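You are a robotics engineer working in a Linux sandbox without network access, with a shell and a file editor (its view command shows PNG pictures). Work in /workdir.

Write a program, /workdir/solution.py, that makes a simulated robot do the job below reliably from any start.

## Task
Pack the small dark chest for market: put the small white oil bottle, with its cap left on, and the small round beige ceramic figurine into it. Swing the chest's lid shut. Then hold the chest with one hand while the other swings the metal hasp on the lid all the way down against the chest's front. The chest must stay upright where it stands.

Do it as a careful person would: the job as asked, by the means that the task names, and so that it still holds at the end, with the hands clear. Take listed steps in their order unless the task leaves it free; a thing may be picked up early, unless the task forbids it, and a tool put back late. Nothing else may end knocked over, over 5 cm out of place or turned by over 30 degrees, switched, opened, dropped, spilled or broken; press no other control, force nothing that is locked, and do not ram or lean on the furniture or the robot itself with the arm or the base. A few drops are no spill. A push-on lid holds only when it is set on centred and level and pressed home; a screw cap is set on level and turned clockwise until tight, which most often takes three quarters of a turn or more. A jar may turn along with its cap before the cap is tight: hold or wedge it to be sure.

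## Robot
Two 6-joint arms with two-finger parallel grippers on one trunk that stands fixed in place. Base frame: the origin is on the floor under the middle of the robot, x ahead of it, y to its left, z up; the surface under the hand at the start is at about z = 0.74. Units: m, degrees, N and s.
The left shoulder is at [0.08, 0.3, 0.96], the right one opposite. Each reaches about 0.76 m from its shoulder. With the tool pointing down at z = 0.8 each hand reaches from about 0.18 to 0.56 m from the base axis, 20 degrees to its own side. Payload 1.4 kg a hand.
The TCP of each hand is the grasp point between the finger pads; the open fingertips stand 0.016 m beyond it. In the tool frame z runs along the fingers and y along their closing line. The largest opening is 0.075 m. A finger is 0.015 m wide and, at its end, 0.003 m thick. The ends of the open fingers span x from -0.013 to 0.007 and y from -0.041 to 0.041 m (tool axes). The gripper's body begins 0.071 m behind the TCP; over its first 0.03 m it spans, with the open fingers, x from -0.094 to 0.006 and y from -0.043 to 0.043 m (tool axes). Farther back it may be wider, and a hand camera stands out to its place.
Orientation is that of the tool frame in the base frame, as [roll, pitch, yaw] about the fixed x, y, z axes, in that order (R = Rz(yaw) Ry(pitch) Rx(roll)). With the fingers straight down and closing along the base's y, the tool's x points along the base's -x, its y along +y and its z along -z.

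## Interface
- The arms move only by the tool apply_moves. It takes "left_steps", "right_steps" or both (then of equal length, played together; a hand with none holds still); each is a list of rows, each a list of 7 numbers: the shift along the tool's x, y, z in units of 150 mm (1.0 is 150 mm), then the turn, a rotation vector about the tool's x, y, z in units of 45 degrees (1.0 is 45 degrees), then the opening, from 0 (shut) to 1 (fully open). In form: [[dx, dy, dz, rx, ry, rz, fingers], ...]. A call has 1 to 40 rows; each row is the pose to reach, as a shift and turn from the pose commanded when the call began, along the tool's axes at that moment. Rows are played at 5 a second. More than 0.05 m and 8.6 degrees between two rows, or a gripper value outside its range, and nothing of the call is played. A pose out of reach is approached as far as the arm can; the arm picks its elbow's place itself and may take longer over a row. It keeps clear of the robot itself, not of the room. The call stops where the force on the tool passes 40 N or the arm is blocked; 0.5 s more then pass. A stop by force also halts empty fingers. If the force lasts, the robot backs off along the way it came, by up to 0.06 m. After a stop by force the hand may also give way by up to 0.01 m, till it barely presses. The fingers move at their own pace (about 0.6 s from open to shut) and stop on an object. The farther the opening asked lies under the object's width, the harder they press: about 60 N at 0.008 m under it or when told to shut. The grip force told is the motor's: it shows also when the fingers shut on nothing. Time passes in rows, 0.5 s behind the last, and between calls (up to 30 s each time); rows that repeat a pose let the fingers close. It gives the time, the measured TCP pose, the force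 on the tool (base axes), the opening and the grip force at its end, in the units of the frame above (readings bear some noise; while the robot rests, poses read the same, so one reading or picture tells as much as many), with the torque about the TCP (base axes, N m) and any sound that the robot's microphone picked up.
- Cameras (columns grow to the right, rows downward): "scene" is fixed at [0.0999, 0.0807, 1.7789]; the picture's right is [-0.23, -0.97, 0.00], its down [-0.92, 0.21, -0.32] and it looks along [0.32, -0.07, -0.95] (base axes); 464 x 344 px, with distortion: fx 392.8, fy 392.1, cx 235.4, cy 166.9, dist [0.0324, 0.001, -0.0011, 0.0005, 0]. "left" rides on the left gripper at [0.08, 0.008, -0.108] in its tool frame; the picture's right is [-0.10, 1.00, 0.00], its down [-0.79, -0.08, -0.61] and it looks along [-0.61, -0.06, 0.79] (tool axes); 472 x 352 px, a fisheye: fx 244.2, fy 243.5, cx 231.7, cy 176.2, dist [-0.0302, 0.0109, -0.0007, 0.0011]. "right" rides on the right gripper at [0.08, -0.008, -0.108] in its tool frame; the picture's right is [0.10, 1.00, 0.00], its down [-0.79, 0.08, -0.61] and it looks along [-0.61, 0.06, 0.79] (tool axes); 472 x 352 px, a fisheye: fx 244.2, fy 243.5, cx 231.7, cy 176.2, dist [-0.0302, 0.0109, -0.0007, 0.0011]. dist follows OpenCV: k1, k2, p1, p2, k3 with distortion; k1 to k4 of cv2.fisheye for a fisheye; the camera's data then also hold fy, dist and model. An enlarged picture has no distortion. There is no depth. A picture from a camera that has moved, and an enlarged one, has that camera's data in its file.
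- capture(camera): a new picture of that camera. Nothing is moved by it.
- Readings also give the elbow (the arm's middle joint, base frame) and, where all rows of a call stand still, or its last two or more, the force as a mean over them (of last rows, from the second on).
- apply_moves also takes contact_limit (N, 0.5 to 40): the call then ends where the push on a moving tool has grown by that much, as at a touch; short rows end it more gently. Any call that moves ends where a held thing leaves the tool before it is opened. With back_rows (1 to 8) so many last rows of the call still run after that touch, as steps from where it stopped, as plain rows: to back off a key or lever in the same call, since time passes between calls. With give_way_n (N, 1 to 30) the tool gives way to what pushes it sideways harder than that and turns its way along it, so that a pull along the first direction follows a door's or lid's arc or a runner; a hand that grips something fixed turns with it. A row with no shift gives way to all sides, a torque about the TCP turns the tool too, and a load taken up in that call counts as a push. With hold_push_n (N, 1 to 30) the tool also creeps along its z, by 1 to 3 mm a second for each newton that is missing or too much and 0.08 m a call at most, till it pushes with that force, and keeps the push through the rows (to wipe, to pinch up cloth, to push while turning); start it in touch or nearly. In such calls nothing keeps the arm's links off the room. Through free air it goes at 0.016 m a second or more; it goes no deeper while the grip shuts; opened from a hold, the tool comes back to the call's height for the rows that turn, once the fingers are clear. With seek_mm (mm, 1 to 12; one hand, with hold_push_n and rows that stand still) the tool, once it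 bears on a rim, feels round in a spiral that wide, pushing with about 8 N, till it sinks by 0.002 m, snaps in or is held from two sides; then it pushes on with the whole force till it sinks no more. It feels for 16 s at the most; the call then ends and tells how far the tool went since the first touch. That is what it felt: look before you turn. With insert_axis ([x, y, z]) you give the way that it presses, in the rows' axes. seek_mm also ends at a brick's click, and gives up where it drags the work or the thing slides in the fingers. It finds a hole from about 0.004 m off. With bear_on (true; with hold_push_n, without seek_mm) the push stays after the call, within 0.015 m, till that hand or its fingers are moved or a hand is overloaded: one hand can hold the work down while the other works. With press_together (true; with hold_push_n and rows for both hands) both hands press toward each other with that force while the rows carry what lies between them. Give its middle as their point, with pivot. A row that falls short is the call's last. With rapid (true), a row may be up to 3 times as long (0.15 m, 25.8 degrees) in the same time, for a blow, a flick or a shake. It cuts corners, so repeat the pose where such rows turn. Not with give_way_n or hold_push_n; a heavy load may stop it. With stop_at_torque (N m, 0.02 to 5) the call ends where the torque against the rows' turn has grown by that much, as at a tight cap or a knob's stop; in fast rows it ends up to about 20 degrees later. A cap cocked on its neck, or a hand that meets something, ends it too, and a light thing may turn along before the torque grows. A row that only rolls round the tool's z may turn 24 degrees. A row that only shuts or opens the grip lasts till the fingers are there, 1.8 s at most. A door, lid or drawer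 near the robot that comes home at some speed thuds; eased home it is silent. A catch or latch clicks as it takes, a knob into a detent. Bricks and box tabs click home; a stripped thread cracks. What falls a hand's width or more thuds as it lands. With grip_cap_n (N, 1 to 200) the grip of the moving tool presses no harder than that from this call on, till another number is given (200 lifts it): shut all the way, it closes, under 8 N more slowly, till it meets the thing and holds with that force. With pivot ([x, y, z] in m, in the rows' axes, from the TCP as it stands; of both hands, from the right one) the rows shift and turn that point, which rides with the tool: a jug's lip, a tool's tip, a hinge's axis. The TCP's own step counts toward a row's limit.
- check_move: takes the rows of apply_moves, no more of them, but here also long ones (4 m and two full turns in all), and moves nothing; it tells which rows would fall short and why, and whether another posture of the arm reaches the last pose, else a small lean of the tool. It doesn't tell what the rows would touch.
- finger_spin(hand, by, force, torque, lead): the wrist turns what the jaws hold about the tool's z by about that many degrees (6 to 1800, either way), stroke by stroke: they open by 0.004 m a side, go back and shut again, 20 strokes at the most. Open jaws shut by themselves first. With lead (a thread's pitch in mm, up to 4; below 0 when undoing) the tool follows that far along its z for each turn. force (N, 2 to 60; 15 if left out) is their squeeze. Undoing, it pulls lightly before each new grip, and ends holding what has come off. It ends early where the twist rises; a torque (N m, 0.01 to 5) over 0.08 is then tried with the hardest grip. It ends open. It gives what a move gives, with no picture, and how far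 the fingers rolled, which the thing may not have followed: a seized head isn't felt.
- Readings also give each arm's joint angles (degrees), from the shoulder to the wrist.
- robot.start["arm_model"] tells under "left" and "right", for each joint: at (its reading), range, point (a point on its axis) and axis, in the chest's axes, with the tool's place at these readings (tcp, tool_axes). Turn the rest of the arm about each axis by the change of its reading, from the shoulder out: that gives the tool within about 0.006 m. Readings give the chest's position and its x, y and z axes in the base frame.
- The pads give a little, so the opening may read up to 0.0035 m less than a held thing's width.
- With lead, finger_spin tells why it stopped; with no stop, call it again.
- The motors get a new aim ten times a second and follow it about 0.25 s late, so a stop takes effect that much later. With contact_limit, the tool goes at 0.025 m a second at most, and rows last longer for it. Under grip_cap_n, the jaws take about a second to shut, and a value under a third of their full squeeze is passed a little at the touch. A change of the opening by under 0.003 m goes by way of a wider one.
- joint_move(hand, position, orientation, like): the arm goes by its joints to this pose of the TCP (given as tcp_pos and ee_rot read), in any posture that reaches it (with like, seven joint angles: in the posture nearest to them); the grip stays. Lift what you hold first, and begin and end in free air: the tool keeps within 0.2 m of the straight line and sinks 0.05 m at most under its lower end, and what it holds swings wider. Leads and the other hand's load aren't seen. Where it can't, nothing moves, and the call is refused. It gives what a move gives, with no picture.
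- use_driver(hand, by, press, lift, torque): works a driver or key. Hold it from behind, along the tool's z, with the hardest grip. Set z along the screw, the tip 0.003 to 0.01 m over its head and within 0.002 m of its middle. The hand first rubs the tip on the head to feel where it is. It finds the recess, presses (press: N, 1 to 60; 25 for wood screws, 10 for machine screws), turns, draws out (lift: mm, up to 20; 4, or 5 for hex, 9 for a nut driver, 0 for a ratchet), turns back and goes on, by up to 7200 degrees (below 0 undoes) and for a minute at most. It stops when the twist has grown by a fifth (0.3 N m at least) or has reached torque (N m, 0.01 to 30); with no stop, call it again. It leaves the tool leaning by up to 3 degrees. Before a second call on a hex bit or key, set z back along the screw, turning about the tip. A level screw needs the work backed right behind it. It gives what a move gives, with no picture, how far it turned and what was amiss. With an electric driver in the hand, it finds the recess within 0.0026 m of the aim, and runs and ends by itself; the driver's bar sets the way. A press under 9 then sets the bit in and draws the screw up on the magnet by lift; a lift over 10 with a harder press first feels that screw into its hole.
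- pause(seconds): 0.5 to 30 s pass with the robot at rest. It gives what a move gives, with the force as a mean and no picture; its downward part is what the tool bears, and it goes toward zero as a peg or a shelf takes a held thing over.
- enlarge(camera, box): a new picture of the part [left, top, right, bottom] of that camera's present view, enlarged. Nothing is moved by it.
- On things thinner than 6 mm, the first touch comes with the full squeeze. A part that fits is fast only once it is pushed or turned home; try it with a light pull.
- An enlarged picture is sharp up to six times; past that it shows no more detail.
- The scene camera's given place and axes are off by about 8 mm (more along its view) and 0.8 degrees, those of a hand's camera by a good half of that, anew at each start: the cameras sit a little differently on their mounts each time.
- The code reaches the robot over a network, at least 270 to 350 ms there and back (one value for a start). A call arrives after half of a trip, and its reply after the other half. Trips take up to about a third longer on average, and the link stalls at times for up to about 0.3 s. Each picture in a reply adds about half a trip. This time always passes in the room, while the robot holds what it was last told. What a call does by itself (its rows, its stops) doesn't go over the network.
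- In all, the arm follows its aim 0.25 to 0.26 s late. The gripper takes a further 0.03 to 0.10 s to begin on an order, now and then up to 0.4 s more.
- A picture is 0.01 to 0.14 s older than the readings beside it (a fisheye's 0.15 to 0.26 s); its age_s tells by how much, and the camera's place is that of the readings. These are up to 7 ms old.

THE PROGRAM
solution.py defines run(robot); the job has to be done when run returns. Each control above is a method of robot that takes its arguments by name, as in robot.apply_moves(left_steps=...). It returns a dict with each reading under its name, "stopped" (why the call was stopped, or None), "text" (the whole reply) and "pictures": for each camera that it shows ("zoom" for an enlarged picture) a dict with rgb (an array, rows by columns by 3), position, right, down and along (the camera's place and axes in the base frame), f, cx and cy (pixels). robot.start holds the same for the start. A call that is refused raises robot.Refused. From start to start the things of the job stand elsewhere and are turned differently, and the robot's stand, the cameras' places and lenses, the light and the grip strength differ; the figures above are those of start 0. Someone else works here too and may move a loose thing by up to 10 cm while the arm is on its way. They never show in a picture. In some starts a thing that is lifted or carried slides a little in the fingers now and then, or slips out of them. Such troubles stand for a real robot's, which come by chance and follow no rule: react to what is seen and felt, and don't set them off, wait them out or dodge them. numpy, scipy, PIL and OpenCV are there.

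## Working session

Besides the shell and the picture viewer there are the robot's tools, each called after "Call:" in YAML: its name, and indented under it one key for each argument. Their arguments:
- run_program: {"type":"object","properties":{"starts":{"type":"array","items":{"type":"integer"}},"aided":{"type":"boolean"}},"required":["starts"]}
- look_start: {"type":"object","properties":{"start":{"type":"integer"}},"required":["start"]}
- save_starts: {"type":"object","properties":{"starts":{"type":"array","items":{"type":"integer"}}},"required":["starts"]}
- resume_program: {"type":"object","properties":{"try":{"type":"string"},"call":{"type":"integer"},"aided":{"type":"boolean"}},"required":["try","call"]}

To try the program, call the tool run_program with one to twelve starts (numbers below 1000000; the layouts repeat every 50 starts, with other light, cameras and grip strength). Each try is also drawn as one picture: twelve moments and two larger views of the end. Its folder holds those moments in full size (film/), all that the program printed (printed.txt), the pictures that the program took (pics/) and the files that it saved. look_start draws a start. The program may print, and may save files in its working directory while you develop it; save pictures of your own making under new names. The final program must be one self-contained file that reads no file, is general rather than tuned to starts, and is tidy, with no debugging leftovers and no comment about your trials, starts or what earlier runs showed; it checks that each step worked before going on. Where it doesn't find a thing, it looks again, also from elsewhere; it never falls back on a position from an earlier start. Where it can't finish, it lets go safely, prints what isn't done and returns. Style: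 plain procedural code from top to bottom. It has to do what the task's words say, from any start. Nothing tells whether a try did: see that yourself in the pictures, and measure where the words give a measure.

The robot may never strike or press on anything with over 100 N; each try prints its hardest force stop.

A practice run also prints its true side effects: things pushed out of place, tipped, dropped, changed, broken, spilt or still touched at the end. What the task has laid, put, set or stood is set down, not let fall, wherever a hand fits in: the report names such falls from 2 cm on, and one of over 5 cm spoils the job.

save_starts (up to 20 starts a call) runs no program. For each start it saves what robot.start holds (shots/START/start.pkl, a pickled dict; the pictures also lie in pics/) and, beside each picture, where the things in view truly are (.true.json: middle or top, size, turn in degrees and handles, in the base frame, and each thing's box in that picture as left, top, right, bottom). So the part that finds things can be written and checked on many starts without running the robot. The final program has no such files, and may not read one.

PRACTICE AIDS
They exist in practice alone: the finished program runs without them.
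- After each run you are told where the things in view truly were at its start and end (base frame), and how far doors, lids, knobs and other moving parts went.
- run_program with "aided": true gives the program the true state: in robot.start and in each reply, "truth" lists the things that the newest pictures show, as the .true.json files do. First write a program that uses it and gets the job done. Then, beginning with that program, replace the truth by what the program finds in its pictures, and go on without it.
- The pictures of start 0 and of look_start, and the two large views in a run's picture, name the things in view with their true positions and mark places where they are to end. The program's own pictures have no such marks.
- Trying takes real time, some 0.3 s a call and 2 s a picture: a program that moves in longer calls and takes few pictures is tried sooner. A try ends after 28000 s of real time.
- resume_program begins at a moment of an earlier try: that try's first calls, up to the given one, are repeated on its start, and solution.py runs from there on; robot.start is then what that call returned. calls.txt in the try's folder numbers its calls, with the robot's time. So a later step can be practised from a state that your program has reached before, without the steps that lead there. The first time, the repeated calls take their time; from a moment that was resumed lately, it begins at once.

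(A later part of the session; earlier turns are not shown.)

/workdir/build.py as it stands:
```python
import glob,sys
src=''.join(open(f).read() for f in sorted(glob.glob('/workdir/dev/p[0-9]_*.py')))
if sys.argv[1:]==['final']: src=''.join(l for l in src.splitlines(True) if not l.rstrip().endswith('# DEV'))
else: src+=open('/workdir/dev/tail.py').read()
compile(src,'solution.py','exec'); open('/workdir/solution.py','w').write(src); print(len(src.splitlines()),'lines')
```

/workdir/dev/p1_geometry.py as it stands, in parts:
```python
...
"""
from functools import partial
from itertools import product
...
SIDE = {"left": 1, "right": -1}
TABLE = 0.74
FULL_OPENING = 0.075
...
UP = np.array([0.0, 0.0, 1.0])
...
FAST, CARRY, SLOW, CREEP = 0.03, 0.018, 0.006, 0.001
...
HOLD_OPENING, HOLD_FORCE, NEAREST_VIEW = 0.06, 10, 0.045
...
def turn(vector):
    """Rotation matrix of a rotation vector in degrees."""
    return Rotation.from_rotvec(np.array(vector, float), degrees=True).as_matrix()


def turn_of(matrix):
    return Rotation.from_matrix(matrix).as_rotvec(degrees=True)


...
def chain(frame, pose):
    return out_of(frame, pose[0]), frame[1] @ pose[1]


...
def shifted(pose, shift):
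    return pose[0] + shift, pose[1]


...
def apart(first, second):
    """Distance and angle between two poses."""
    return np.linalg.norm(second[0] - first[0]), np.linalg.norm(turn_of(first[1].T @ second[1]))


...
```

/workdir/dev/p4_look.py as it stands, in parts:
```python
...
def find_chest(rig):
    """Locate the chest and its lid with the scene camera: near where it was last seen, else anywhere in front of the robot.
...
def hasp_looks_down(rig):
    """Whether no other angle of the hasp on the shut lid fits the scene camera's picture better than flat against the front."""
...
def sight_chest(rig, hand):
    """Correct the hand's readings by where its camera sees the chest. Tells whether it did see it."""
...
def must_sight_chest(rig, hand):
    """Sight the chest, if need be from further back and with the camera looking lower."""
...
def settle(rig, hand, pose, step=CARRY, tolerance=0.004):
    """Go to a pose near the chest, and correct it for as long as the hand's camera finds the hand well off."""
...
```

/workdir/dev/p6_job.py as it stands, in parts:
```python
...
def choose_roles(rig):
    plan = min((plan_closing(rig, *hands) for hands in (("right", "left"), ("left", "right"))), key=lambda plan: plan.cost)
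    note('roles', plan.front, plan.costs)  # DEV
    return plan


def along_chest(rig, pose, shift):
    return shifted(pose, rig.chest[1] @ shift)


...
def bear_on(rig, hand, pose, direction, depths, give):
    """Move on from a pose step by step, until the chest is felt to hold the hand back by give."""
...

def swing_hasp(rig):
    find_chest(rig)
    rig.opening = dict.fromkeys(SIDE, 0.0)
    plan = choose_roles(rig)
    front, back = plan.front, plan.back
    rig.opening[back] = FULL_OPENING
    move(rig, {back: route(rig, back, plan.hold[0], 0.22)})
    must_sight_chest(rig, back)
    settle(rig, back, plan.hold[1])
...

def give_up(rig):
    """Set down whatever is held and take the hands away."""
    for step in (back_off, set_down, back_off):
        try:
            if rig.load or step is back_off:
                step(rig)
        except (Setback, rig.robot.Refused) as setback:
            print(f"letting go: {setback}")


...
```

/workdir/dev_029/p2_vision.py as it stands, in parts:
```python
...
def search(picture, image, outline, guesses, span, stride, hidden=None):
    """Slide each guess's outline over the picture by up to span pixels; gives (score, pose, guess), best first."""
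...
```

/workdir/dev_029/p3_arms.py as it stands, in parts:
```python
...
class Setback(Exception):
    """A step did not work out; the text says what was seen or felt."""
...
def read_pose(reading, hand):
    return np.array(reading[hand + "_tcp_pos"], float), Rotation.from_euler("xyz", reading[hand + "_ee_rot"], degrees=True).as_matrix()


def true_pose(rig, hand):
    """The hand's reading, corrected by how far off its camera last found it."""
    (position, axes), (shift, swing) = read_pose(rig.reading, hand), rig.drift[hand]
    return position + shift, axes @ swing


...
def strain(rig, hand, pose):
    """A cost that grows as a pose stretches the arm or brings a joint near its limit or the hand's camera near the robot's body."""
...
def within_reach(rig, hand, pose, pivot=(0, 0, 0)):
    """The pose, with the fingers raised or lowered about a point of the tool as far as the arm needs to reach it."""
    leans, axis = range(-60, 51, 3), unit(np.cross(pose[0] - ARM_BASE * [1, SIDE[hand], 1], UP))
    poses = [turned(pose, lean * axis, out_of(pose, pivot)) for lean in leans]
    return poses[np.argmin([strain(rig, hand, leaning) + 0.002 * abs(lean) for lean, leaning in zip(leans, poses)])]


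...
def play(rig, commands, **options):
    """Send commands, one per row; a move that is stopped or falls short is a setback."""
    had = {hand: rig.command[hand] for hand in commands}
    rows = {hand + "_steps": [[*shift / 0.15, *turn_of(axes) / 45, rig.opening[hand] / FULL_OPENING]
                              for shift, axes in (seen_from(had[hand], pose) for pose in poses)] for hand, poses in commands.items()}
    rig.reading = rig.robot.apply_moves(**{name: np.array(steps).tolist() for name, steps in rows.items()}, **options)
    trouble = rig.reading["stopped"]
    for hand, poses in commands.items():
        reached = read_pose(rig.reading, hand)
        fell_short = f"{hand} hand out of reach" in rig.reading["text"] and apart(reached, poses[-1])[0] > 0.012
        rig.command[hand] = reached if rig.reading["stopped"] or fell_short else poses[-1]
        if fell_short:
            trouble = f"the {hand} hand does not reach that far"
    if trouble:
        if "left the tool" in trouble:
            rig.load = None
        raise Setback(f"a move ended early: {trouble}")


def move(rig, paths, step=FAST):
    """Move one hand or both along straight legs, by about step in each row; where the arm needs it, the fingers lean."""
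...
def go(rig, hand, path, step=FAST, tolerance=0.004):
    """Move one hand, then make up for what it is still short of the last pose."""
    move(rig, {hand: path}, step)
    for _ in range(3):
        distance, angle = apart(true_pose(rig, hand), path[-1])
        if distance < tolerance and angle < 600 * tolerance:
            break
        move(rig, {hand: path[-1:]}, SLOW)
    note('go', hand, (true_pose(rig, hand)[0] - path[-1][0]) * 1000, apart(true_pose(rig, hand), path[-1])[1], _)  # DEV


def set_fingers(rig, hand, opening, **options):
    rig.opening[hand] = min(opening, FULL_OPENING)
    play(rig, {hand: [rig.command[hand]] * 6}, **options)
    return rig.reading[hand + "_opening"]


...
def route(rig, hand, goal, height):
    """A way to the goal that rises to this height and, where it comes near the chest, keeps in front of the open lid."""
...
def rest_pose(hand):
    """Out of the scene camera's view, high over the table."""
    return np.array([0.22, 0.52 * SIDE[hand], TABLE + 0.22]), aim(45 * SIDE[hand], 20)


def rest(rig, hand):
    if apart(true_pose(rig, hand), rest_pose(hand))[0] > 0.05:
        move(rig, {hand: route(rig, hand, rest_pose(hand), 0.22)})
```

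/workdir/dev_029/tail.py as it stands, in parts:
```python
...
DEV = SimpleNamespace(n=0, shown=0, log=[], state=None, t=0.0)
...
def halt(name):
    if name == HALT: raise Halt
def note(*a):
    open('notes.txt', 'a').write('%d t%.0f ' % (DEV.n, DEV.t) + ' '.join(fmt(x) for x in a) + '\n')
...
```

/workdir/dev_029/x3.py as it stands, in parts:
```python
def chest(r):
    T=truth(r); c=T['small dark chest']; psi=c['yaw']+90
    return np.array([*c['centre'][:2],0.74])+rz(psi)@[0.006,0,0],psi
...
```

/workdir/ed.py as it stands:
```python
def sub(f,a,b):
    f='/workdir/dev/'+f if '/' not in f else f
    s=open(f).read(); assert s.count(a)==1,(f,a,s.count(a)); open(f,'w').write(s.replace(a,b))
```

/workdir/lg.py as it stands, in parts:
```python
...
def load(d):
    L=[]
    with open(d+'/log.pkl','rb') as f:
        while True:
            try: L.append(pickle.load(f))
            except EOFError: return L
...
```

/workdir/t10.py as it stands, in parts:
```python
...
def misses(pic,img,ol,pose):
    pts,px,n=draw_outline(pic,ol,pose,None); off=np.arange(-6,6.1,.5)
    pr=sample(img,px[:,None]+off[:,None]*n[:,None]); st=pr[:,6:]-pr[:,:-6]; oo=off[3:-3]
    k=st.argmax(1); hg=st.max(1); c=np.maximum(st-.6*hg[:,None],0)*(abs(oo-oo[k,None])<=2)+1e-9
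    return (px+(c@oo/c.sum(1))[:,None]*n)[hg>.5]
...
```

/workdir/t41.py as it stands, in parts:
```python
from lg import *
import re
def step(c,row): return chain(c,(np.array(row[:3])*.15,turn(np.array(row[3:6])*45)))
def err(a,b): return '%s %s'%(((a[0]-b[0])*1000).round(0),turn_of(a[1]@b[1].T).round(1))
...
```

```bash
cd /workdir && cat > t42.py <<'EOF'
from lg import *
import glob
def step(c,row): return chain(c,(np.array(row[:3])*.15,turn(np.array(row[3:6])*45)))
def err(a,b): return '%s %s'%(((a[0]-b[0])*1000).round(0),turn_of(a[1]@b[1].T).round(1))
for d in sorted(glob.glob(sys.argv[1])):
    L=load(d); print(d)
    for h in SIDE:
        c=read_pose(L[0][3],h); n0=None
        for n,name,k,r,st in L:
            if name!='apply_moves' or h+'_steps' not in k: continue
            c=step(c,k[h+'_steps'][-1]); 
            if k.get('grip_cap_n')==10: n0=0
            if n0 is not None and n0<4:
                n0+=1; print('  ',n,h,len(k[h+'_steps']),err(read_pose(r,h),c),r[h+'_opening'],r[h+'_finger_force'])
EOF
python3 t42.py 'runs/03[67]_*'
```

```text
runs/036_start27
   135 left 6 [10.  1. 25.] [-1.7 -4.6  0.4] 0.0603 2.1
   146 left 6 [ 9.  1. 21.] [-1.4 -4.2  0.7] 0.0751 0.2
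   147 left 7 [-2. -2. -7.] [0.2 1.2 0.1] 0.0751 0.1
   148 left 24 [-0. -3. -1.] [-0.4 -0.2 -0.1] 0.0751 0.2
runs/036_start28
   121 right 6 [13.  1. 29.] [ 2.6 -4.9 -1.4] 0.0606 2.3
   132 right 6 [11.  1. 24.] [ 2.3 -4.  -1. ] 0.0747 1.2
   133 right 7 [ 1.  2. -5.] [-0.2  0.5 -0.3] 0.0745 0.0
   135 right 26 [-1.  2. -0.] [ 0.4  0.1 -0.2] 0.0745 0.1
runs/036_start31
   133 left 6 [ 8. -0. 28.] [-1.1 -4.   0. ] 0.0622 1.6
   147 left 6 [13.  5. 25.] [-0.5 -3.5  1.6] 0.0749 0.1
   148 left 7 [ 1. -3.  0.] [ 0.4 -0.2  0.3] 0.0749 0.0
   149 left 27 [-2. -3. -2.] [-0.4  0.1 -0.1] 0.0749 0.0
runs/036_start32
   121 left 6 [11.  4. 26.] [-0.8 -4.1  0.7] 0.0605 2.0
   135 left 6 [14.  7. 23.] [-0.3 -4.5  1.9] 0.0747 0.0
   136 left 7 [ -2.  -1. -11.] [-0.1  1.3  0.2] 0.0747 0.1
   137 left 24 [-1. -2. -1.] [-0.7  0.2  0.2] 0.0747 0.1
runs/036_start34
   123 right 6 [10. -2. 25.] [ 2.1 -3.9 -1.3] 0.0603 2.0
   137 right 6 [15. -5. 22.] [ 1.8 -3.6 -2.4] 0.0751 0.0
   138 right 7 [ 1.  1. -5.] [-0.   0.4 -0.3] 0.0751 0.1
   140 right 26 [ 0.  5. -3.] [ 0.8 -0.1  0.1] 0.0751 0.0
runs/036_start38
   142 left 6 [10.  0. 24.] [-0.6 -4.7 -0.3] 0.0606 3.3
   151 left 6 [ 8.  2. 20.] [-0.3 -3.9  0.1] 0.0748 0.2
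   152 left 7 [-2. -2. -5.] [0.3 0.7 0.1] 0.0748 0.1
   153 left 22 [-1. -4. -3.] [-0.8  0.  -0.1] 0.0748 0.1
runs/036_start39
runs/036_start6
   135 right 6 [12. -0. 23.] [ 2.5 -3.6 -1.7] 0.0599 0.8
   149 right 6 [14. -5. 20.] [ 1.9 -3.5 -3. ] 0.0747 0.2
   150 right 7 [ 0.  2. -3.] [-0.   0.7 -0.2] 0.0746 0.1
   152 right 29 [-1.  4. -2.] [ 0.6 -0.   0.2] 0.0746 0.1
runs/037_start31
   121 left 6 [ 8. -1. 27.] [-1.  -4.   0.4] 0.0613 2.0
   131 left 6 [ 7. -1. 23.] [-0.5 -2.9  0.1] 0.075 0.0
   132 left 7 [-0. -2.  3.] [ 0.3 -0.1  0.4] 0.075 0.1
   133 left 26 [-1. -6. -2.] [-0.7 -0.1  0.1] 0.075 0.2
runs/037_start34
   412 left 6 [ 9.  4. 21.] [ 0.8 -3.7 -0.1] 0.0605 4.2
   423 left 6 [ 5.  2. 16.] [ 0.9 -2.7 -0.5] 0.075 0.4
   424 left 7 [ 2. -1.  2.] [-0.1 -0.1  0.2] 0.075 0.1
   425 left 18 [ 0.  1. -3.] [-0.2 -0.1  0. ] 0.075 0.1
   115 right 6 [14. -2. 29.] [ 2.2 -4.6 -1.6] 0.0608 2.9
   124 right 6 [15. -3. 31.] [ 2.2 -4.8 -2.1] 0.0751 0.0
   127 right 4 [ 7.  6. 17.] [ 4.3 -8.3 -2.4] 0.0751 0.1
   128 right 27 [-23.   9. -45.] [ 2.9 -5.  -1.6] 0.0751 0.1
   221 right 6 [  8. 244. 167.] [ 19.3 -19.8   8.8] 0.0598 1.8
   231 right 6 [ 10. 244. 171.] [ 19.7 -20.7   8.6] 0.075 0.1
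   234 right 4 [  3. 242. 139.] [ 21.4 -23.3   8.1] 0.075 0.2
   235 right 29 [  11.  131. -153.] [ 19.7 -19.9   8.9] 0.075 0.1
runs/037_start36
   115 left 6 [10.  0. 22.] [-1.7 -4.7 -1. ] 0.0608 1.4
   126 left 6 [ 9.  1. 19.] [-1.4 -3.9 -0.6] 0.0751 0.5
   127 left 7 [ 0. -0. -1.] [0.5 0.1 0.1] 0.075 0.1
   128 left 20 [-0. -5.  0.] [-0.7 -0.1 -0.3] 0.075 0.1
runs/037_start39
   129 left 6 [10.  3. 24.] [-0.7 -3.7  0.6] 0.0618 1.3
   139 left 6 [ 8.  2. 20.] [-0.9 -3.1  0.5] 0.0748 0.5
   140 left 7 [-1. -1. -5.] [0.2 0.8 0.4] 0.0748 0.1
   141 left 24 [-1. -4. -1.] [-0.8  0.2 -0. ] 0.0748 0.1
runs/037_start51
   117 left 6 [10. -3. 25.] [-2.2 -4.3 -1.2] 0.061 2.1
   127 left 6 [ 8. -2. 21.] [-1.9 -3.  -0.7] 0.075 0.0
   128 left 7 [-1. -1.  1.] [ 0.8 -0.2 -0.1] 0.075 0.0
   129 left 20 [-2. -4. -1.] [-0.5  0.2 -0. ] 0.075 0.1
runs/037_start53
   122 right 6 [12. -1. 19.] [ 1.5 -3.8 -1.1] 0.0614 1.1
   133 right 6 [10. -0. 16.] [ 1.3 -3.  -1.3] 0.0749 0.8
   134 right 7 [ 3.  0. -4.] [-0.2  0.2 -0.3] 0.0746 0.1
   136 right 24 [-1.  5. -2.] [ 0.5  0.1 -0.2] 0.0746 0.1
runs/037_start54
   129 right 6 [11. -2. 23.] [ 1.5 -4.5 -0.6] 0.0612 2.6
   140 right 6 [10. -2. 19.] [ 1.  -3.6 -0.7] 0.0749 0.2
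   141 right 7 [-2.  1. -5.] [-0.1  1.2 -0.1] 0.0749 0.1
   143 right 22 [ 1.  4. -1.] [ 0.9  0.  -0.1] 0.0749 0.0
runs/037_start55
   120 right 6 [11. -1. 25.] [ 1.4 -4.3 -0.9] 0.0607 3.2
   132 right 6 [11. -2. 20.] [ 1.3 -3.6 -0.9] 0.075 0.2
   133 right 7 [ 2.  1. -7.] [-0.3  0.5 -0.2] 0.075 0.0
   135 right 24 [-1.  4. -1.] [ 0.4  0.1 -0.1] 0.075 0.1
```

```bash
cd /workdir && grep -h "STOP" runs/0[23]*/notes.txt | cut -c1-200 | head -20; cat > t43.py <<'EOF'
import glob,re,numpy as np
R=[]
for f in sorted(glob.glob('runs/0[23]*/notes.txt')):
    if '037_start34' in f: continue
    for l in open(f):
        m=re.match(r'(\d+) t\d+ go (\w+) \[(.*?)\] (\S+) (\d)',l)
        if m: R.append((np.linalg.norm([float(x) for x in m[3].split()]),f,l.strip()))
R.sort(reverse=True); print(len(R))
for r in R[:25]: print('%.1f'%r[0],r[1],r[2])
EOF
python3 t43.py; cat mkresume.py; grep -l joint_move runs/*/calls.txt | head
```

```text
101 t211 STOP stopped in row 2 (left hand): the force on the tool passed its limit at 40 N (the readings are from after the stop); the commanded pose is now the measured one
97 t273 STOP stopped in row 9 (left hand): the held thing left the tool; the commanded pose is now the measured one
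149 t412 STOP stopped in row 11 (left hand): the held thing left the tool; the commanded pose is now the measured one
171 t464 STOP stopped in row 8 (left hand): the held thing left the tool; the commanded pose is now the measured one
74 t163 STOP stopped in row 10 (left hand): the held thing left the tool; the commanded pose is now the measured one
1163
53.2 runs/029_start23/notes.txt 128 t290 go left [25.3 -17.0 43.6] 10.7 2
40.3 runs/029_start23/notes.txt 133 t301 go left [22.9 -8.9 32.0] 9 2
5.9 runs/022_start36/notes.txt 123 t338 go left [3.0 1.5 4.9] 1.38 2
5.9 runs/022_start35/notes.txt 72 t158 go left [-1.4 1.9 -5.4] 0.662 2
5.7 runs/023_start19/notes.txt 70 t145 go left [-2.0 2.9 -4.5] 1.11 2
5.7 runs/036_start27/notes.txt 39 t83 go left [2.1 -2.6 4.6] 0.645 2
5.3 runs/022_start17/notes.txt 77 t200 go left [-2.6 1.8 -4.2] 0.999 2
4.4 runs/021_start12/notes.txt 35 t83 go right [-2.3 -1.2 -3.6] 0.892 2
4.3 runs/036_start34/notes.txt 39 t81 go left [-0.3 -0.1 4.3] 0.099 2
4.2 runs/022_start35/notes.txt 127 t294 go left [1.6 1.2 -3.7] 0.282 2
4.2 runs/037_start54/notes.txt 93 t191 go right [-2.1 -2.6 -2.5] 0.919 2
4.0 runs/023_start20/notes.txt 127 t276 go left [1.9 0.5 3.5] 1.05 0
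4.0 runs/029_start26/notes.txt 89 t205 go left [-2.4 -0.1 -3.2] 0.293 0
4.0 runs/036_start34/notes.txt 121 t268 go right [2.9 -1.3 2.4] 1.19 1
4.0 runs/022_start0/notes.txt 51 t142 go left [-2.9 -0.0 -2.7] 0.499 0
4.0 runs/029_start23/notes.txt 121 t269 go right [3.6 -0.4 1.6] 1.15 1
3.9 runs/022_start14/notes.txt 115 t291 go left [-3.5 1.5 -1.0] 0.231 0
3.9 runs/029_start30/notes.txt 125 t270 go left [3.5 1.1 1.4] 0.987 0
3.9 runs/022_start8/notes.txt 124 t333 go left [-1.0 -1.2 -3.6] 0.705 0
3.9 runs/036_start39/notes.txt 31 t66 go left [-3.5 0.8 -1.5] 0.802 2
3.9 runs/036_start39/notes.txt 56 t120 go left [2.7 -0.0 2.8] 0.537 2
3.9 runs/029_start26/notes.txt 100 t226 go left [-1.8 1.0 -3.3] 0.811 0
3.9 runs/029_start26/notes.txt 26 t64 go left [-0.4 1.1 -3.7] 0.335 0
3.9 runs/036_start34/notes.txt 70 t153 go left [-2.3 2.0 -2.4] 0.945 2
3.9 runs/023_start37/notes.txt 101 t188 go right [2.1 -0.6 3.2] 0.668 1
"python3 mkresume.py RUN CALL HALT 'code' : solution.py that goes on from the logged state after that call"
from lg import *
import base64,zlib,os
d,n,hl,code=sys.argv[1],int(sys.argv[2]),sys.argv[3],sys.argv[4]
L=load(d); st=[x for x in L if x[0]==n+1][0][4]; rd=[x[3] for x in L if x[0]<=n and 'left_tcp_pos' in x[3]][-1]
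st=dict(st,misses={'left':0,'right':0},reading={k:v for k,v in rd.items() if k not in('pictures','truth')},seen={},load=None)
start={k:v for k,v in L[0][3].items() if k!='truth'}; start['pictures']={c:dict(p,rgb=p['rgb']*0) for c,p in start['pictures'].items()}
os.system('python3 build.py')
open('solution.py','a').write('''
import base64, zlib
HALT = %r
def biased(rig, hand, err):
    plain = sight_chest
    def sight(rig, h):
        ok = plain(rig, h)
        if ok and h == hand: rig.drift[h] = shifted(rig.drift[h], -rig.chest[1] @ np.array(err) / 1000)
        return ok
    globals()['sight_chest'] = sight
def run(robot):
    robot = watched(robot)
    st, robot.start = pickle.loads(zlib.decompress(base64.b64decode(%r)))
    rig = robot.rig = SimpleNamespace(robot=robot, **st)
    try: %s
    except Halt: print('halted')
'''%(hl,base64.b64encode(zlib.compress(pickle.dumps((st,start)))),code))
```

```bash
cd /workdir && cp -r dev dev_037 && cat > e1.py <<'EOF'
from ed import sub
sub('p1_geometry.py','from functools import partial','import re\nfrom functools import partial')
sub('p3_arms.py','''    trouble = rig.reading["stopped"]
    for hand, poses in commands.items():
        reached = read_pose(rig.reading, hand)
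        fell_short = f"{hand} hand out of reach" in rig.reading["text"] and apart(reached, poses[-1])[0] > 0.012
        rig.command[hand] = reached if rig.reading["stopped"] or fell_short else poses[-1]
        if fell_short:
            trouble = f"the {hand} hand does not reach that far"
    if trouble:
        if "left the tool" in trouble:
            rig.load = None
        raise Setback(f"a move ended early: {trouble}")
''','''    trouble = rig.reading["stopped"]
    for hand, poses in commands.items():
        rig.command[hand], reached = poses[-1], read_pose(rig.reading, hand)
        short = re.search(hand + r" hand out of reach.*\\(row (\\d+):.*short by ([\\d.]+) m", rig.reading["text"])
        if short and float(short[2]) < 0.002 and apart(poses[int(short[1]) - 1], poses[-1])[0] < 0.002:
            rig.command[hand] = poses[-1][0], reached[1]  # The arm has given up only the turn, and still aims at the place.
        elif f"{hand} hand out of reach" in rig.reading["text"] and apart(reached, poses[-1])[0] > 0.012:
            trouble = trouble or f"the {hand} hand does not reach that far"
    if trouble:
        rig.command.update({hand: read_pose(rig.reading, hand) for hand in commands})
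        if "left the tool" in trouble:
            rig.load = None
        raise Setback(f"a move ended early: {trouble}")
''')
sub('p3_arms.py','''apart(true_pose(rig, hand), path[-1])[1], _)  # DEV
''','''apart(true_pose(rig, hand), path[-1])[1], _)  # DEV
    if apart(true_pose(rig, hand), path[-1])[0] > 0.012:
        raise Setback(f"the {hand} hand does not get to where it is sent")
''')
open('dev/p3_arms.py','a').write('''

def start_afresh(rig, hand):
    """Command the hand, in free air, to where it is, so that later rows count from a known pose."""
    pose = read_pose(rig.reading, hand)
    rig.reading = rig.robot.joint_move(hand=hand, position=list(rig.reading[hand + "_tcp_pos"]), orientation=list(rig.reading[hand + "_ee_rot"]),
                                       like=list(rig.reading[hand + "_joint angles"]))
    rig.command[hand] = pose
''')
EOF
python3 e1.py && cat > /tmp/code.txt <<'EOF'
[(set_fingers(rig,'right',FULL_OPENING), note('cmd', apart(rig.command['right'],read_pose(rig.reading,'right')))), move(rig,{'right': choose_roles(rig).hold[2::-1]},CARRY), note('a',(read_pose(rig.reading,'right')[0]-rig.command['right'][0])*1000), rest(rig,'left'), rest(rig,'right'), note('b',(read_pose(rig.reading,'right')[0]-rig.command['right'][0])*1000), rig.command.update(right=shifted(rig.command['right'],0.02*UP)), move(rig,{'right':[shifted(rest_pose('right'),0.05*UP)]}), note('c',(read_pose(rig.reading,'right')[0]-rig.command['right'][0])*1000), start_afresh(rig,'right'), note(rig.reading['text']), note('d',(read_pose(rig.reading,'right')[0]-rig.command['right'][0])*1000), go(rig,'right',[shifted(rest_pose('right'),np.array([0.15,0.2,0]))]), go(rig,'right',[rest_pose('right')]), find_chest(rig)]
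EOF
python3 mkresume.py runs/037_start34 123 none "$(cat /tmp/code.txt)"
```

```text
1332 lines
```

Call:
resume_program:
  try: "037_start34"
  call: 123
  aided: true

```text
start 34: the program ran to its end; ended at 300 s after 9 calls; force stops 0; side effects: none; picture: runs/038_start34/film.png
truly, at the start (base frame, m): cream hen figurine middle [0.499, 0.281, 0.777], turned -153.0 degrees; small dark chest middle [0.466, 0.064, 0.807], turned -90.0 degrees; small oil bottle middle [0.432, -0.106, 0.781], turned -90.0 degrees; chest lid middle [0.55, 0.064, 0.922], turned to 100.0 degrees (shut 0.0, open 100.0); chest hasp middle [0.572, 0.064, 1.0], turned to 120.0 degrees (shut 0.0, open 120.0); lid middle [0.432, -0.106, 0.818], turned -90.0 degrees; wire bow middle [0.648, 0.3, 0.75], turned -90.0 degrees; marker pen middle [0.63, -0.206, 0.749], turned -82.0 degrees; front end fondant slice middle [0.41, 0.735, 0.784], turned -90.0 degrees
truly, at the end (base frame, m): cream hen figurine middle [0.481, 0.074, 0.784], turned -152.0 degrees; small dark chest middle [0.465, 0.063, 0.807], turned -91.0 degrees; small oil bottle middle [0.486, 0.025, 0.788], turned -118.0 degrees; chest lid middle [0.471, 0.063, 0.896], turned to -0.0 degrees (shut 0.0, open 100.0); chest hasp middle [0.415, 0.064, 0.854], turned to -0.0 degrees (shut 0.0, open 120.0); front end fondant slice middle [0.41, 0.735, 0.784], turned -90.0 degrees; second fondant slice middle [0.45, 0.735, 0.784], turned -90.0 degrees; third fondant slice middle [0.49, 0.735, 0.784], turned -90.0 degrees; kitchen scale middle [0.44, -0.735, 0.749], turned -90.0 degrees; green plastic board middle [0.49, 0.735, 0.746], turned -90.0 degrees; rear end fondant slice middle [0.53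, 0.735, 0.784], turned -90.0 degrees
truly, parts that move: chest lid turns from 0 (shut) to 100 (open) degrees: 100 at the start, -0 to 100 on the way, -0 at the end; chest hasp turns from 0 (shut) to 120 (open) degrees: 120 at the start, -0 to 120 on the way, -0 at the end; opened carton left flap turns from 0 (shut) to 150 (open) degrees: -0 at the start, -0 to -0 on the way, -0 at the end; opened carton front flap turns from 0 (shut) to 150 (open) degrees: -0 at the start, -0 to -0 on the way, -0 at the end
```

```bash
cd /workdir && cat runs/038_start34/notes.txt | cut -c1-250
```

```text
0 t274       TRUTH chest [471.0 62.9 740.0] yaw -1.0 tilt 0 bottle [16.7 -37.6 48.0] tilt 0 fig [9.8 11.3 44.0] tilt 0 lid -0.0 hasp -0.0
1 t276 SOUND right hand out of reach, approached as far as the arm can: row 1 (row 1: the arm can't take that pose from this posture; short by 0.0 m and 5.0 degrees)
1 t276 cmd (0.0354 0)
1 t276 roles left {'push': 0.0, 'hold': 0.001, 'lower': 0.02, 'swing': 0.004, 'press': 0.003}
2 t279       TRUTH bottle [15.7 -37.6 48.0] tilt 0
2 t279 a [3.1 2.7 -6.4]
4 t291 b [3.4 4.3 2.4]
5 t292 c [2.6 1.1 -16.1]
6 t294 time: 293.5
left_tcp_pos: [0.2308, 0.525, 0.9427]
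left_ee_rot: [-177.3, 16.1, -134.7]
left_wrist_force: [-0.9, -4.1, -1.5]
left_wrist_torque: [0.01, -0.02, -0.02]
left_opening: 0.0001
left_finger_force: 40.5
left_joint angles: [-54.5, -2.0, 0.0, 114.4, 52.0, 84.8, -8.8]
left_elbow: [0.0635, 0.3083, 1.2233]
right_tcp_pos: [0.2091, -0.5178, 1.0149]
right_ee_rot: [178.8, 22.6, 138.9]
right_wrist_force: [1.3, 0.3, -0.8]
right_wrist_torque: [-0.01, 0.01, -0.01]
right_opening: 0.0745
right_finger_force: 0.1
right_joint angles: [-57.8, -11.9, 0.0, 107.5, 62.9, 82.5, -15.4]
right_elbow: [0.042, -0.267, 1.2179]
chest position: [-0.0, 0.0, 0.9601]
chest axes: [[1.0, 0.0, 0.0], [0.0, 1.0, 0.0], [0.0, 0.0, 1.0]]
6 t294 d [0.200 0.100 0.100]
7 t296 go right [1.548 -1.088 -0.163] 0.194 0
8 t299 go right [0.548 0.712 -1.763] 0.197 0
9 t299 lids ((100 0.341 78) (90 0.398 66.9) (80 0.3 48) (70 0.329 52) (0 0.903 77.6))
9 t299 scene chest [467.0 65.7 740.0] -0.518 0.903 0
```

```bash
cd /workdir && cat > e2.py <<'EOF'
from ed import sub
s=open('dev/p6_job.py').read()
a=s.index('def swing_hasp(rig):'); b=s.index('def give_up(rig):')
s=s[:a]+'''def take_hold(rig, hand, path):
    """Lay the open fingers over the chest's corner, bear down on it and close them lightly."""
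    go(rig, hand, path[2:3], SLOW)
    if not bear_on(rig, hand, path[3], -UP, (0.0, 0.008, 0.016, 0.024), 0.01):
        raise Setback(f"the {hand} hand does not come to bear on the chest")
    set_fingers(rig, hand, HOLD_OPENING, grip_cap_n=HOLD_FORCE)
    note('squeeze', rig.reading[hand + "_opening"], rig.reading[hand + "_finger_force"], (true_pose(rig, hand)[0] - path[3][0]) * 1000, np.array(rig.reading[hand + "_wrist_force"]))  # DEV


def leave_hold(rig, hand, path):
    """Ease the push, open the fingers and go back the way they came."""
    move(rig, {hand: [true_pose(rig, hand)]})
    set_fingers(rig, hand, FULL_OPENING)
    move(rig, {hand: path[1::-1]}, CARRY)


def lead_hasp(rig, hand, swing, press):
    """Swing the hasp down and press it against the front, a little more firmly at each new try."""
    move(rig, {hand: swing[1:-2]}, SLOW)
    halt('swung')  # DEV
    move(rig, {hand: swing[-2:]}, SLOW)
    go(rig, hand, press[:1], CARRY)
    sight_chest(rig, hand)
    move(rig, {hand: press[:-1]}, 0.004)
    bear_on(rig, hand, press[-1], rig.chest[1][:, 0], np.arange(-0.003, 0.01, 0.002), 0.003 + 0.001 * rig.misses[hand])
    rig.misses[hand] += 1
    move(rig, {hand: press[:1]}, CARRY)


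def swing_hasp(rig):
    find_chest(rig)
    plan = choose_roles(rig)
    front, back = plan.front, plan.back
    rig.opening = {front: 0.0, back: FULL_OPENING}
    move(rig, {back: route(rig, back, plan.hold[0], 0.22)})
    must_sight_chest(rig, back)
    try:
        settle(rig, back, plan.hold[1])
        move(rig, {front: route(rig, front, within_reach(rig, front, along_chest(rig, plan.swing[0], [-0.03, 0, 0])), 0.22)})
        must_sight_chest(rig, front)
        settle(rig, front, plan.swing[0])
        take_hold(rig, back, plan.hold)
        lead_hasp(rig, front, plan.swing, plan.press)
    finally:
        leave_hold(rig, back, plan.hold)
    for hand in SIDE:
        rest(rig, hand)
    find_chest(rig)
    if not hasp_looks_down(rig):
        raise Setback("the hasp still stands off the chest's front")


def back_off(rig):
    """After a setback, take the hands up and out of the way; one that carries something stays high near the chest."""
    for hand in SIDE:
        tool = true_pose(rig, hand)
        if rig.load and rig.load.hand == hand:
            move(rig, {hand: [within_reach(rig, hand, shifted(tool, (TABLE + 0.25 - tool[0][2]) * UP))]}, CARRY)
        elif rig.chest is not None:
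            if tool[1][2, 2] > -0.6 and strain(rig, hand, chain(tool, (-0.04 * UP, np.eye(3)))) < 0.5:
                move(rig, {hand: [chain(tool, (-0.04 * UP, np.eye(3)))]}, CARRY)
            rest(rig, hand)
        start_afresh(rig, hand)


'''+s[b:]
open('dev/p6_job.py','w').write(s)
s=open('dev/p3_arms.py').read()
s=s[:s.index('def start_afresh')]+'''def start_afresh(rig, hand):
    """Command the hand, in free air, to where it is, so that later rows count from a known pose."""
    here = rig.reading
    with suppress(rig.robot.Refused):
        rig.reading = rig.robot.joint_move(hand=hand, position=list(here[hand + "_tcp_pos"]), orientation=list(here[hand + "_ee_rot"]),
                                           like=list(here[hand + "_joint angles"]))
        rig.command[hand] = read_pose(here, hand)
'''
open('dev/p3_arms.py','w').write(s)
sub('p1_geometry.py','import re\n','import re\nfrom contextlib import suppress\n')
EOF
python3 e2.py && python3 build.py && cat sm.py
```

```text
1350 lines
"short summary of runs: python3 sm.py PREFIX"
import sys,glob,re
for d in sorted(glob.glob('/workdir/runs/%s_start*'%sys.argv[1]),key=lambda d:int(d.split('start')[-1])):
    N=open(d+'/notes.txt',errors='ignore').read().splitlines(); out=[]; tilt=0; chest=[]; z={}; 
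    for l in N:
        w=l.split(); n=w[0]
        if 'TRUTH' in l:
            m=re.search(r'chest \[(\S+) (\S+) \S+\] yaw (\S+) tilt (\d+)',l)
            if m:
                chest.append((float(m[1]),float(m[2]),float(m[3])))
                if int(m[4])>tilt: tilt=int(m[4]); out.append('TILT%d@%s'%(tilt,n))
            for k in('bottle','fig'):
                m=re.search(k+r' \[(\S+) (\S+) (\S+)\] tilt (\d+)',l)
                if m: z[k]=(float(m[3]),int(m[4]))
        elif '!!!!!' in l: out.append('\n   !%s %s\n  '%(n,l.split('!!!!!')[1][:150]))
        elif 'SOUND' in l: out.append('%s@%s'%('thud' if 'thud' in l else l[l.find('(row'):][:90],n))
        elif w[2]=='release': out.append('rel'+''.join(l.split('release')[1].replace('.0','')))
        elif w[2]=='letgo': k='bottle' if w[3]=='bottle' else 'fig'; out.append('z%.0f/t%d'%(z[k][0]-(48 if k=='bottle' else 44),z[k][1]) if k in z else '')
        elif w[2]=='bear': out.append('b%s%s'%(w[3][0],w[4]))
        elif w[2]=='hasp': out.append('h'+w[4])
        elif w[2]=='set': out.append('\n   setdown@'+n+l.split('down')[1][:80]+'\n  ')
    mv=max((abs(c[0]-chest[0][0])+abs(c[1]-chest[0][1]) for c in chest),default=0)
    print(d.split('/')[-1],open(d+'/printed.txt').read().splitlines()[-1][:40],'moved%.0f'%mv,*out)
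```

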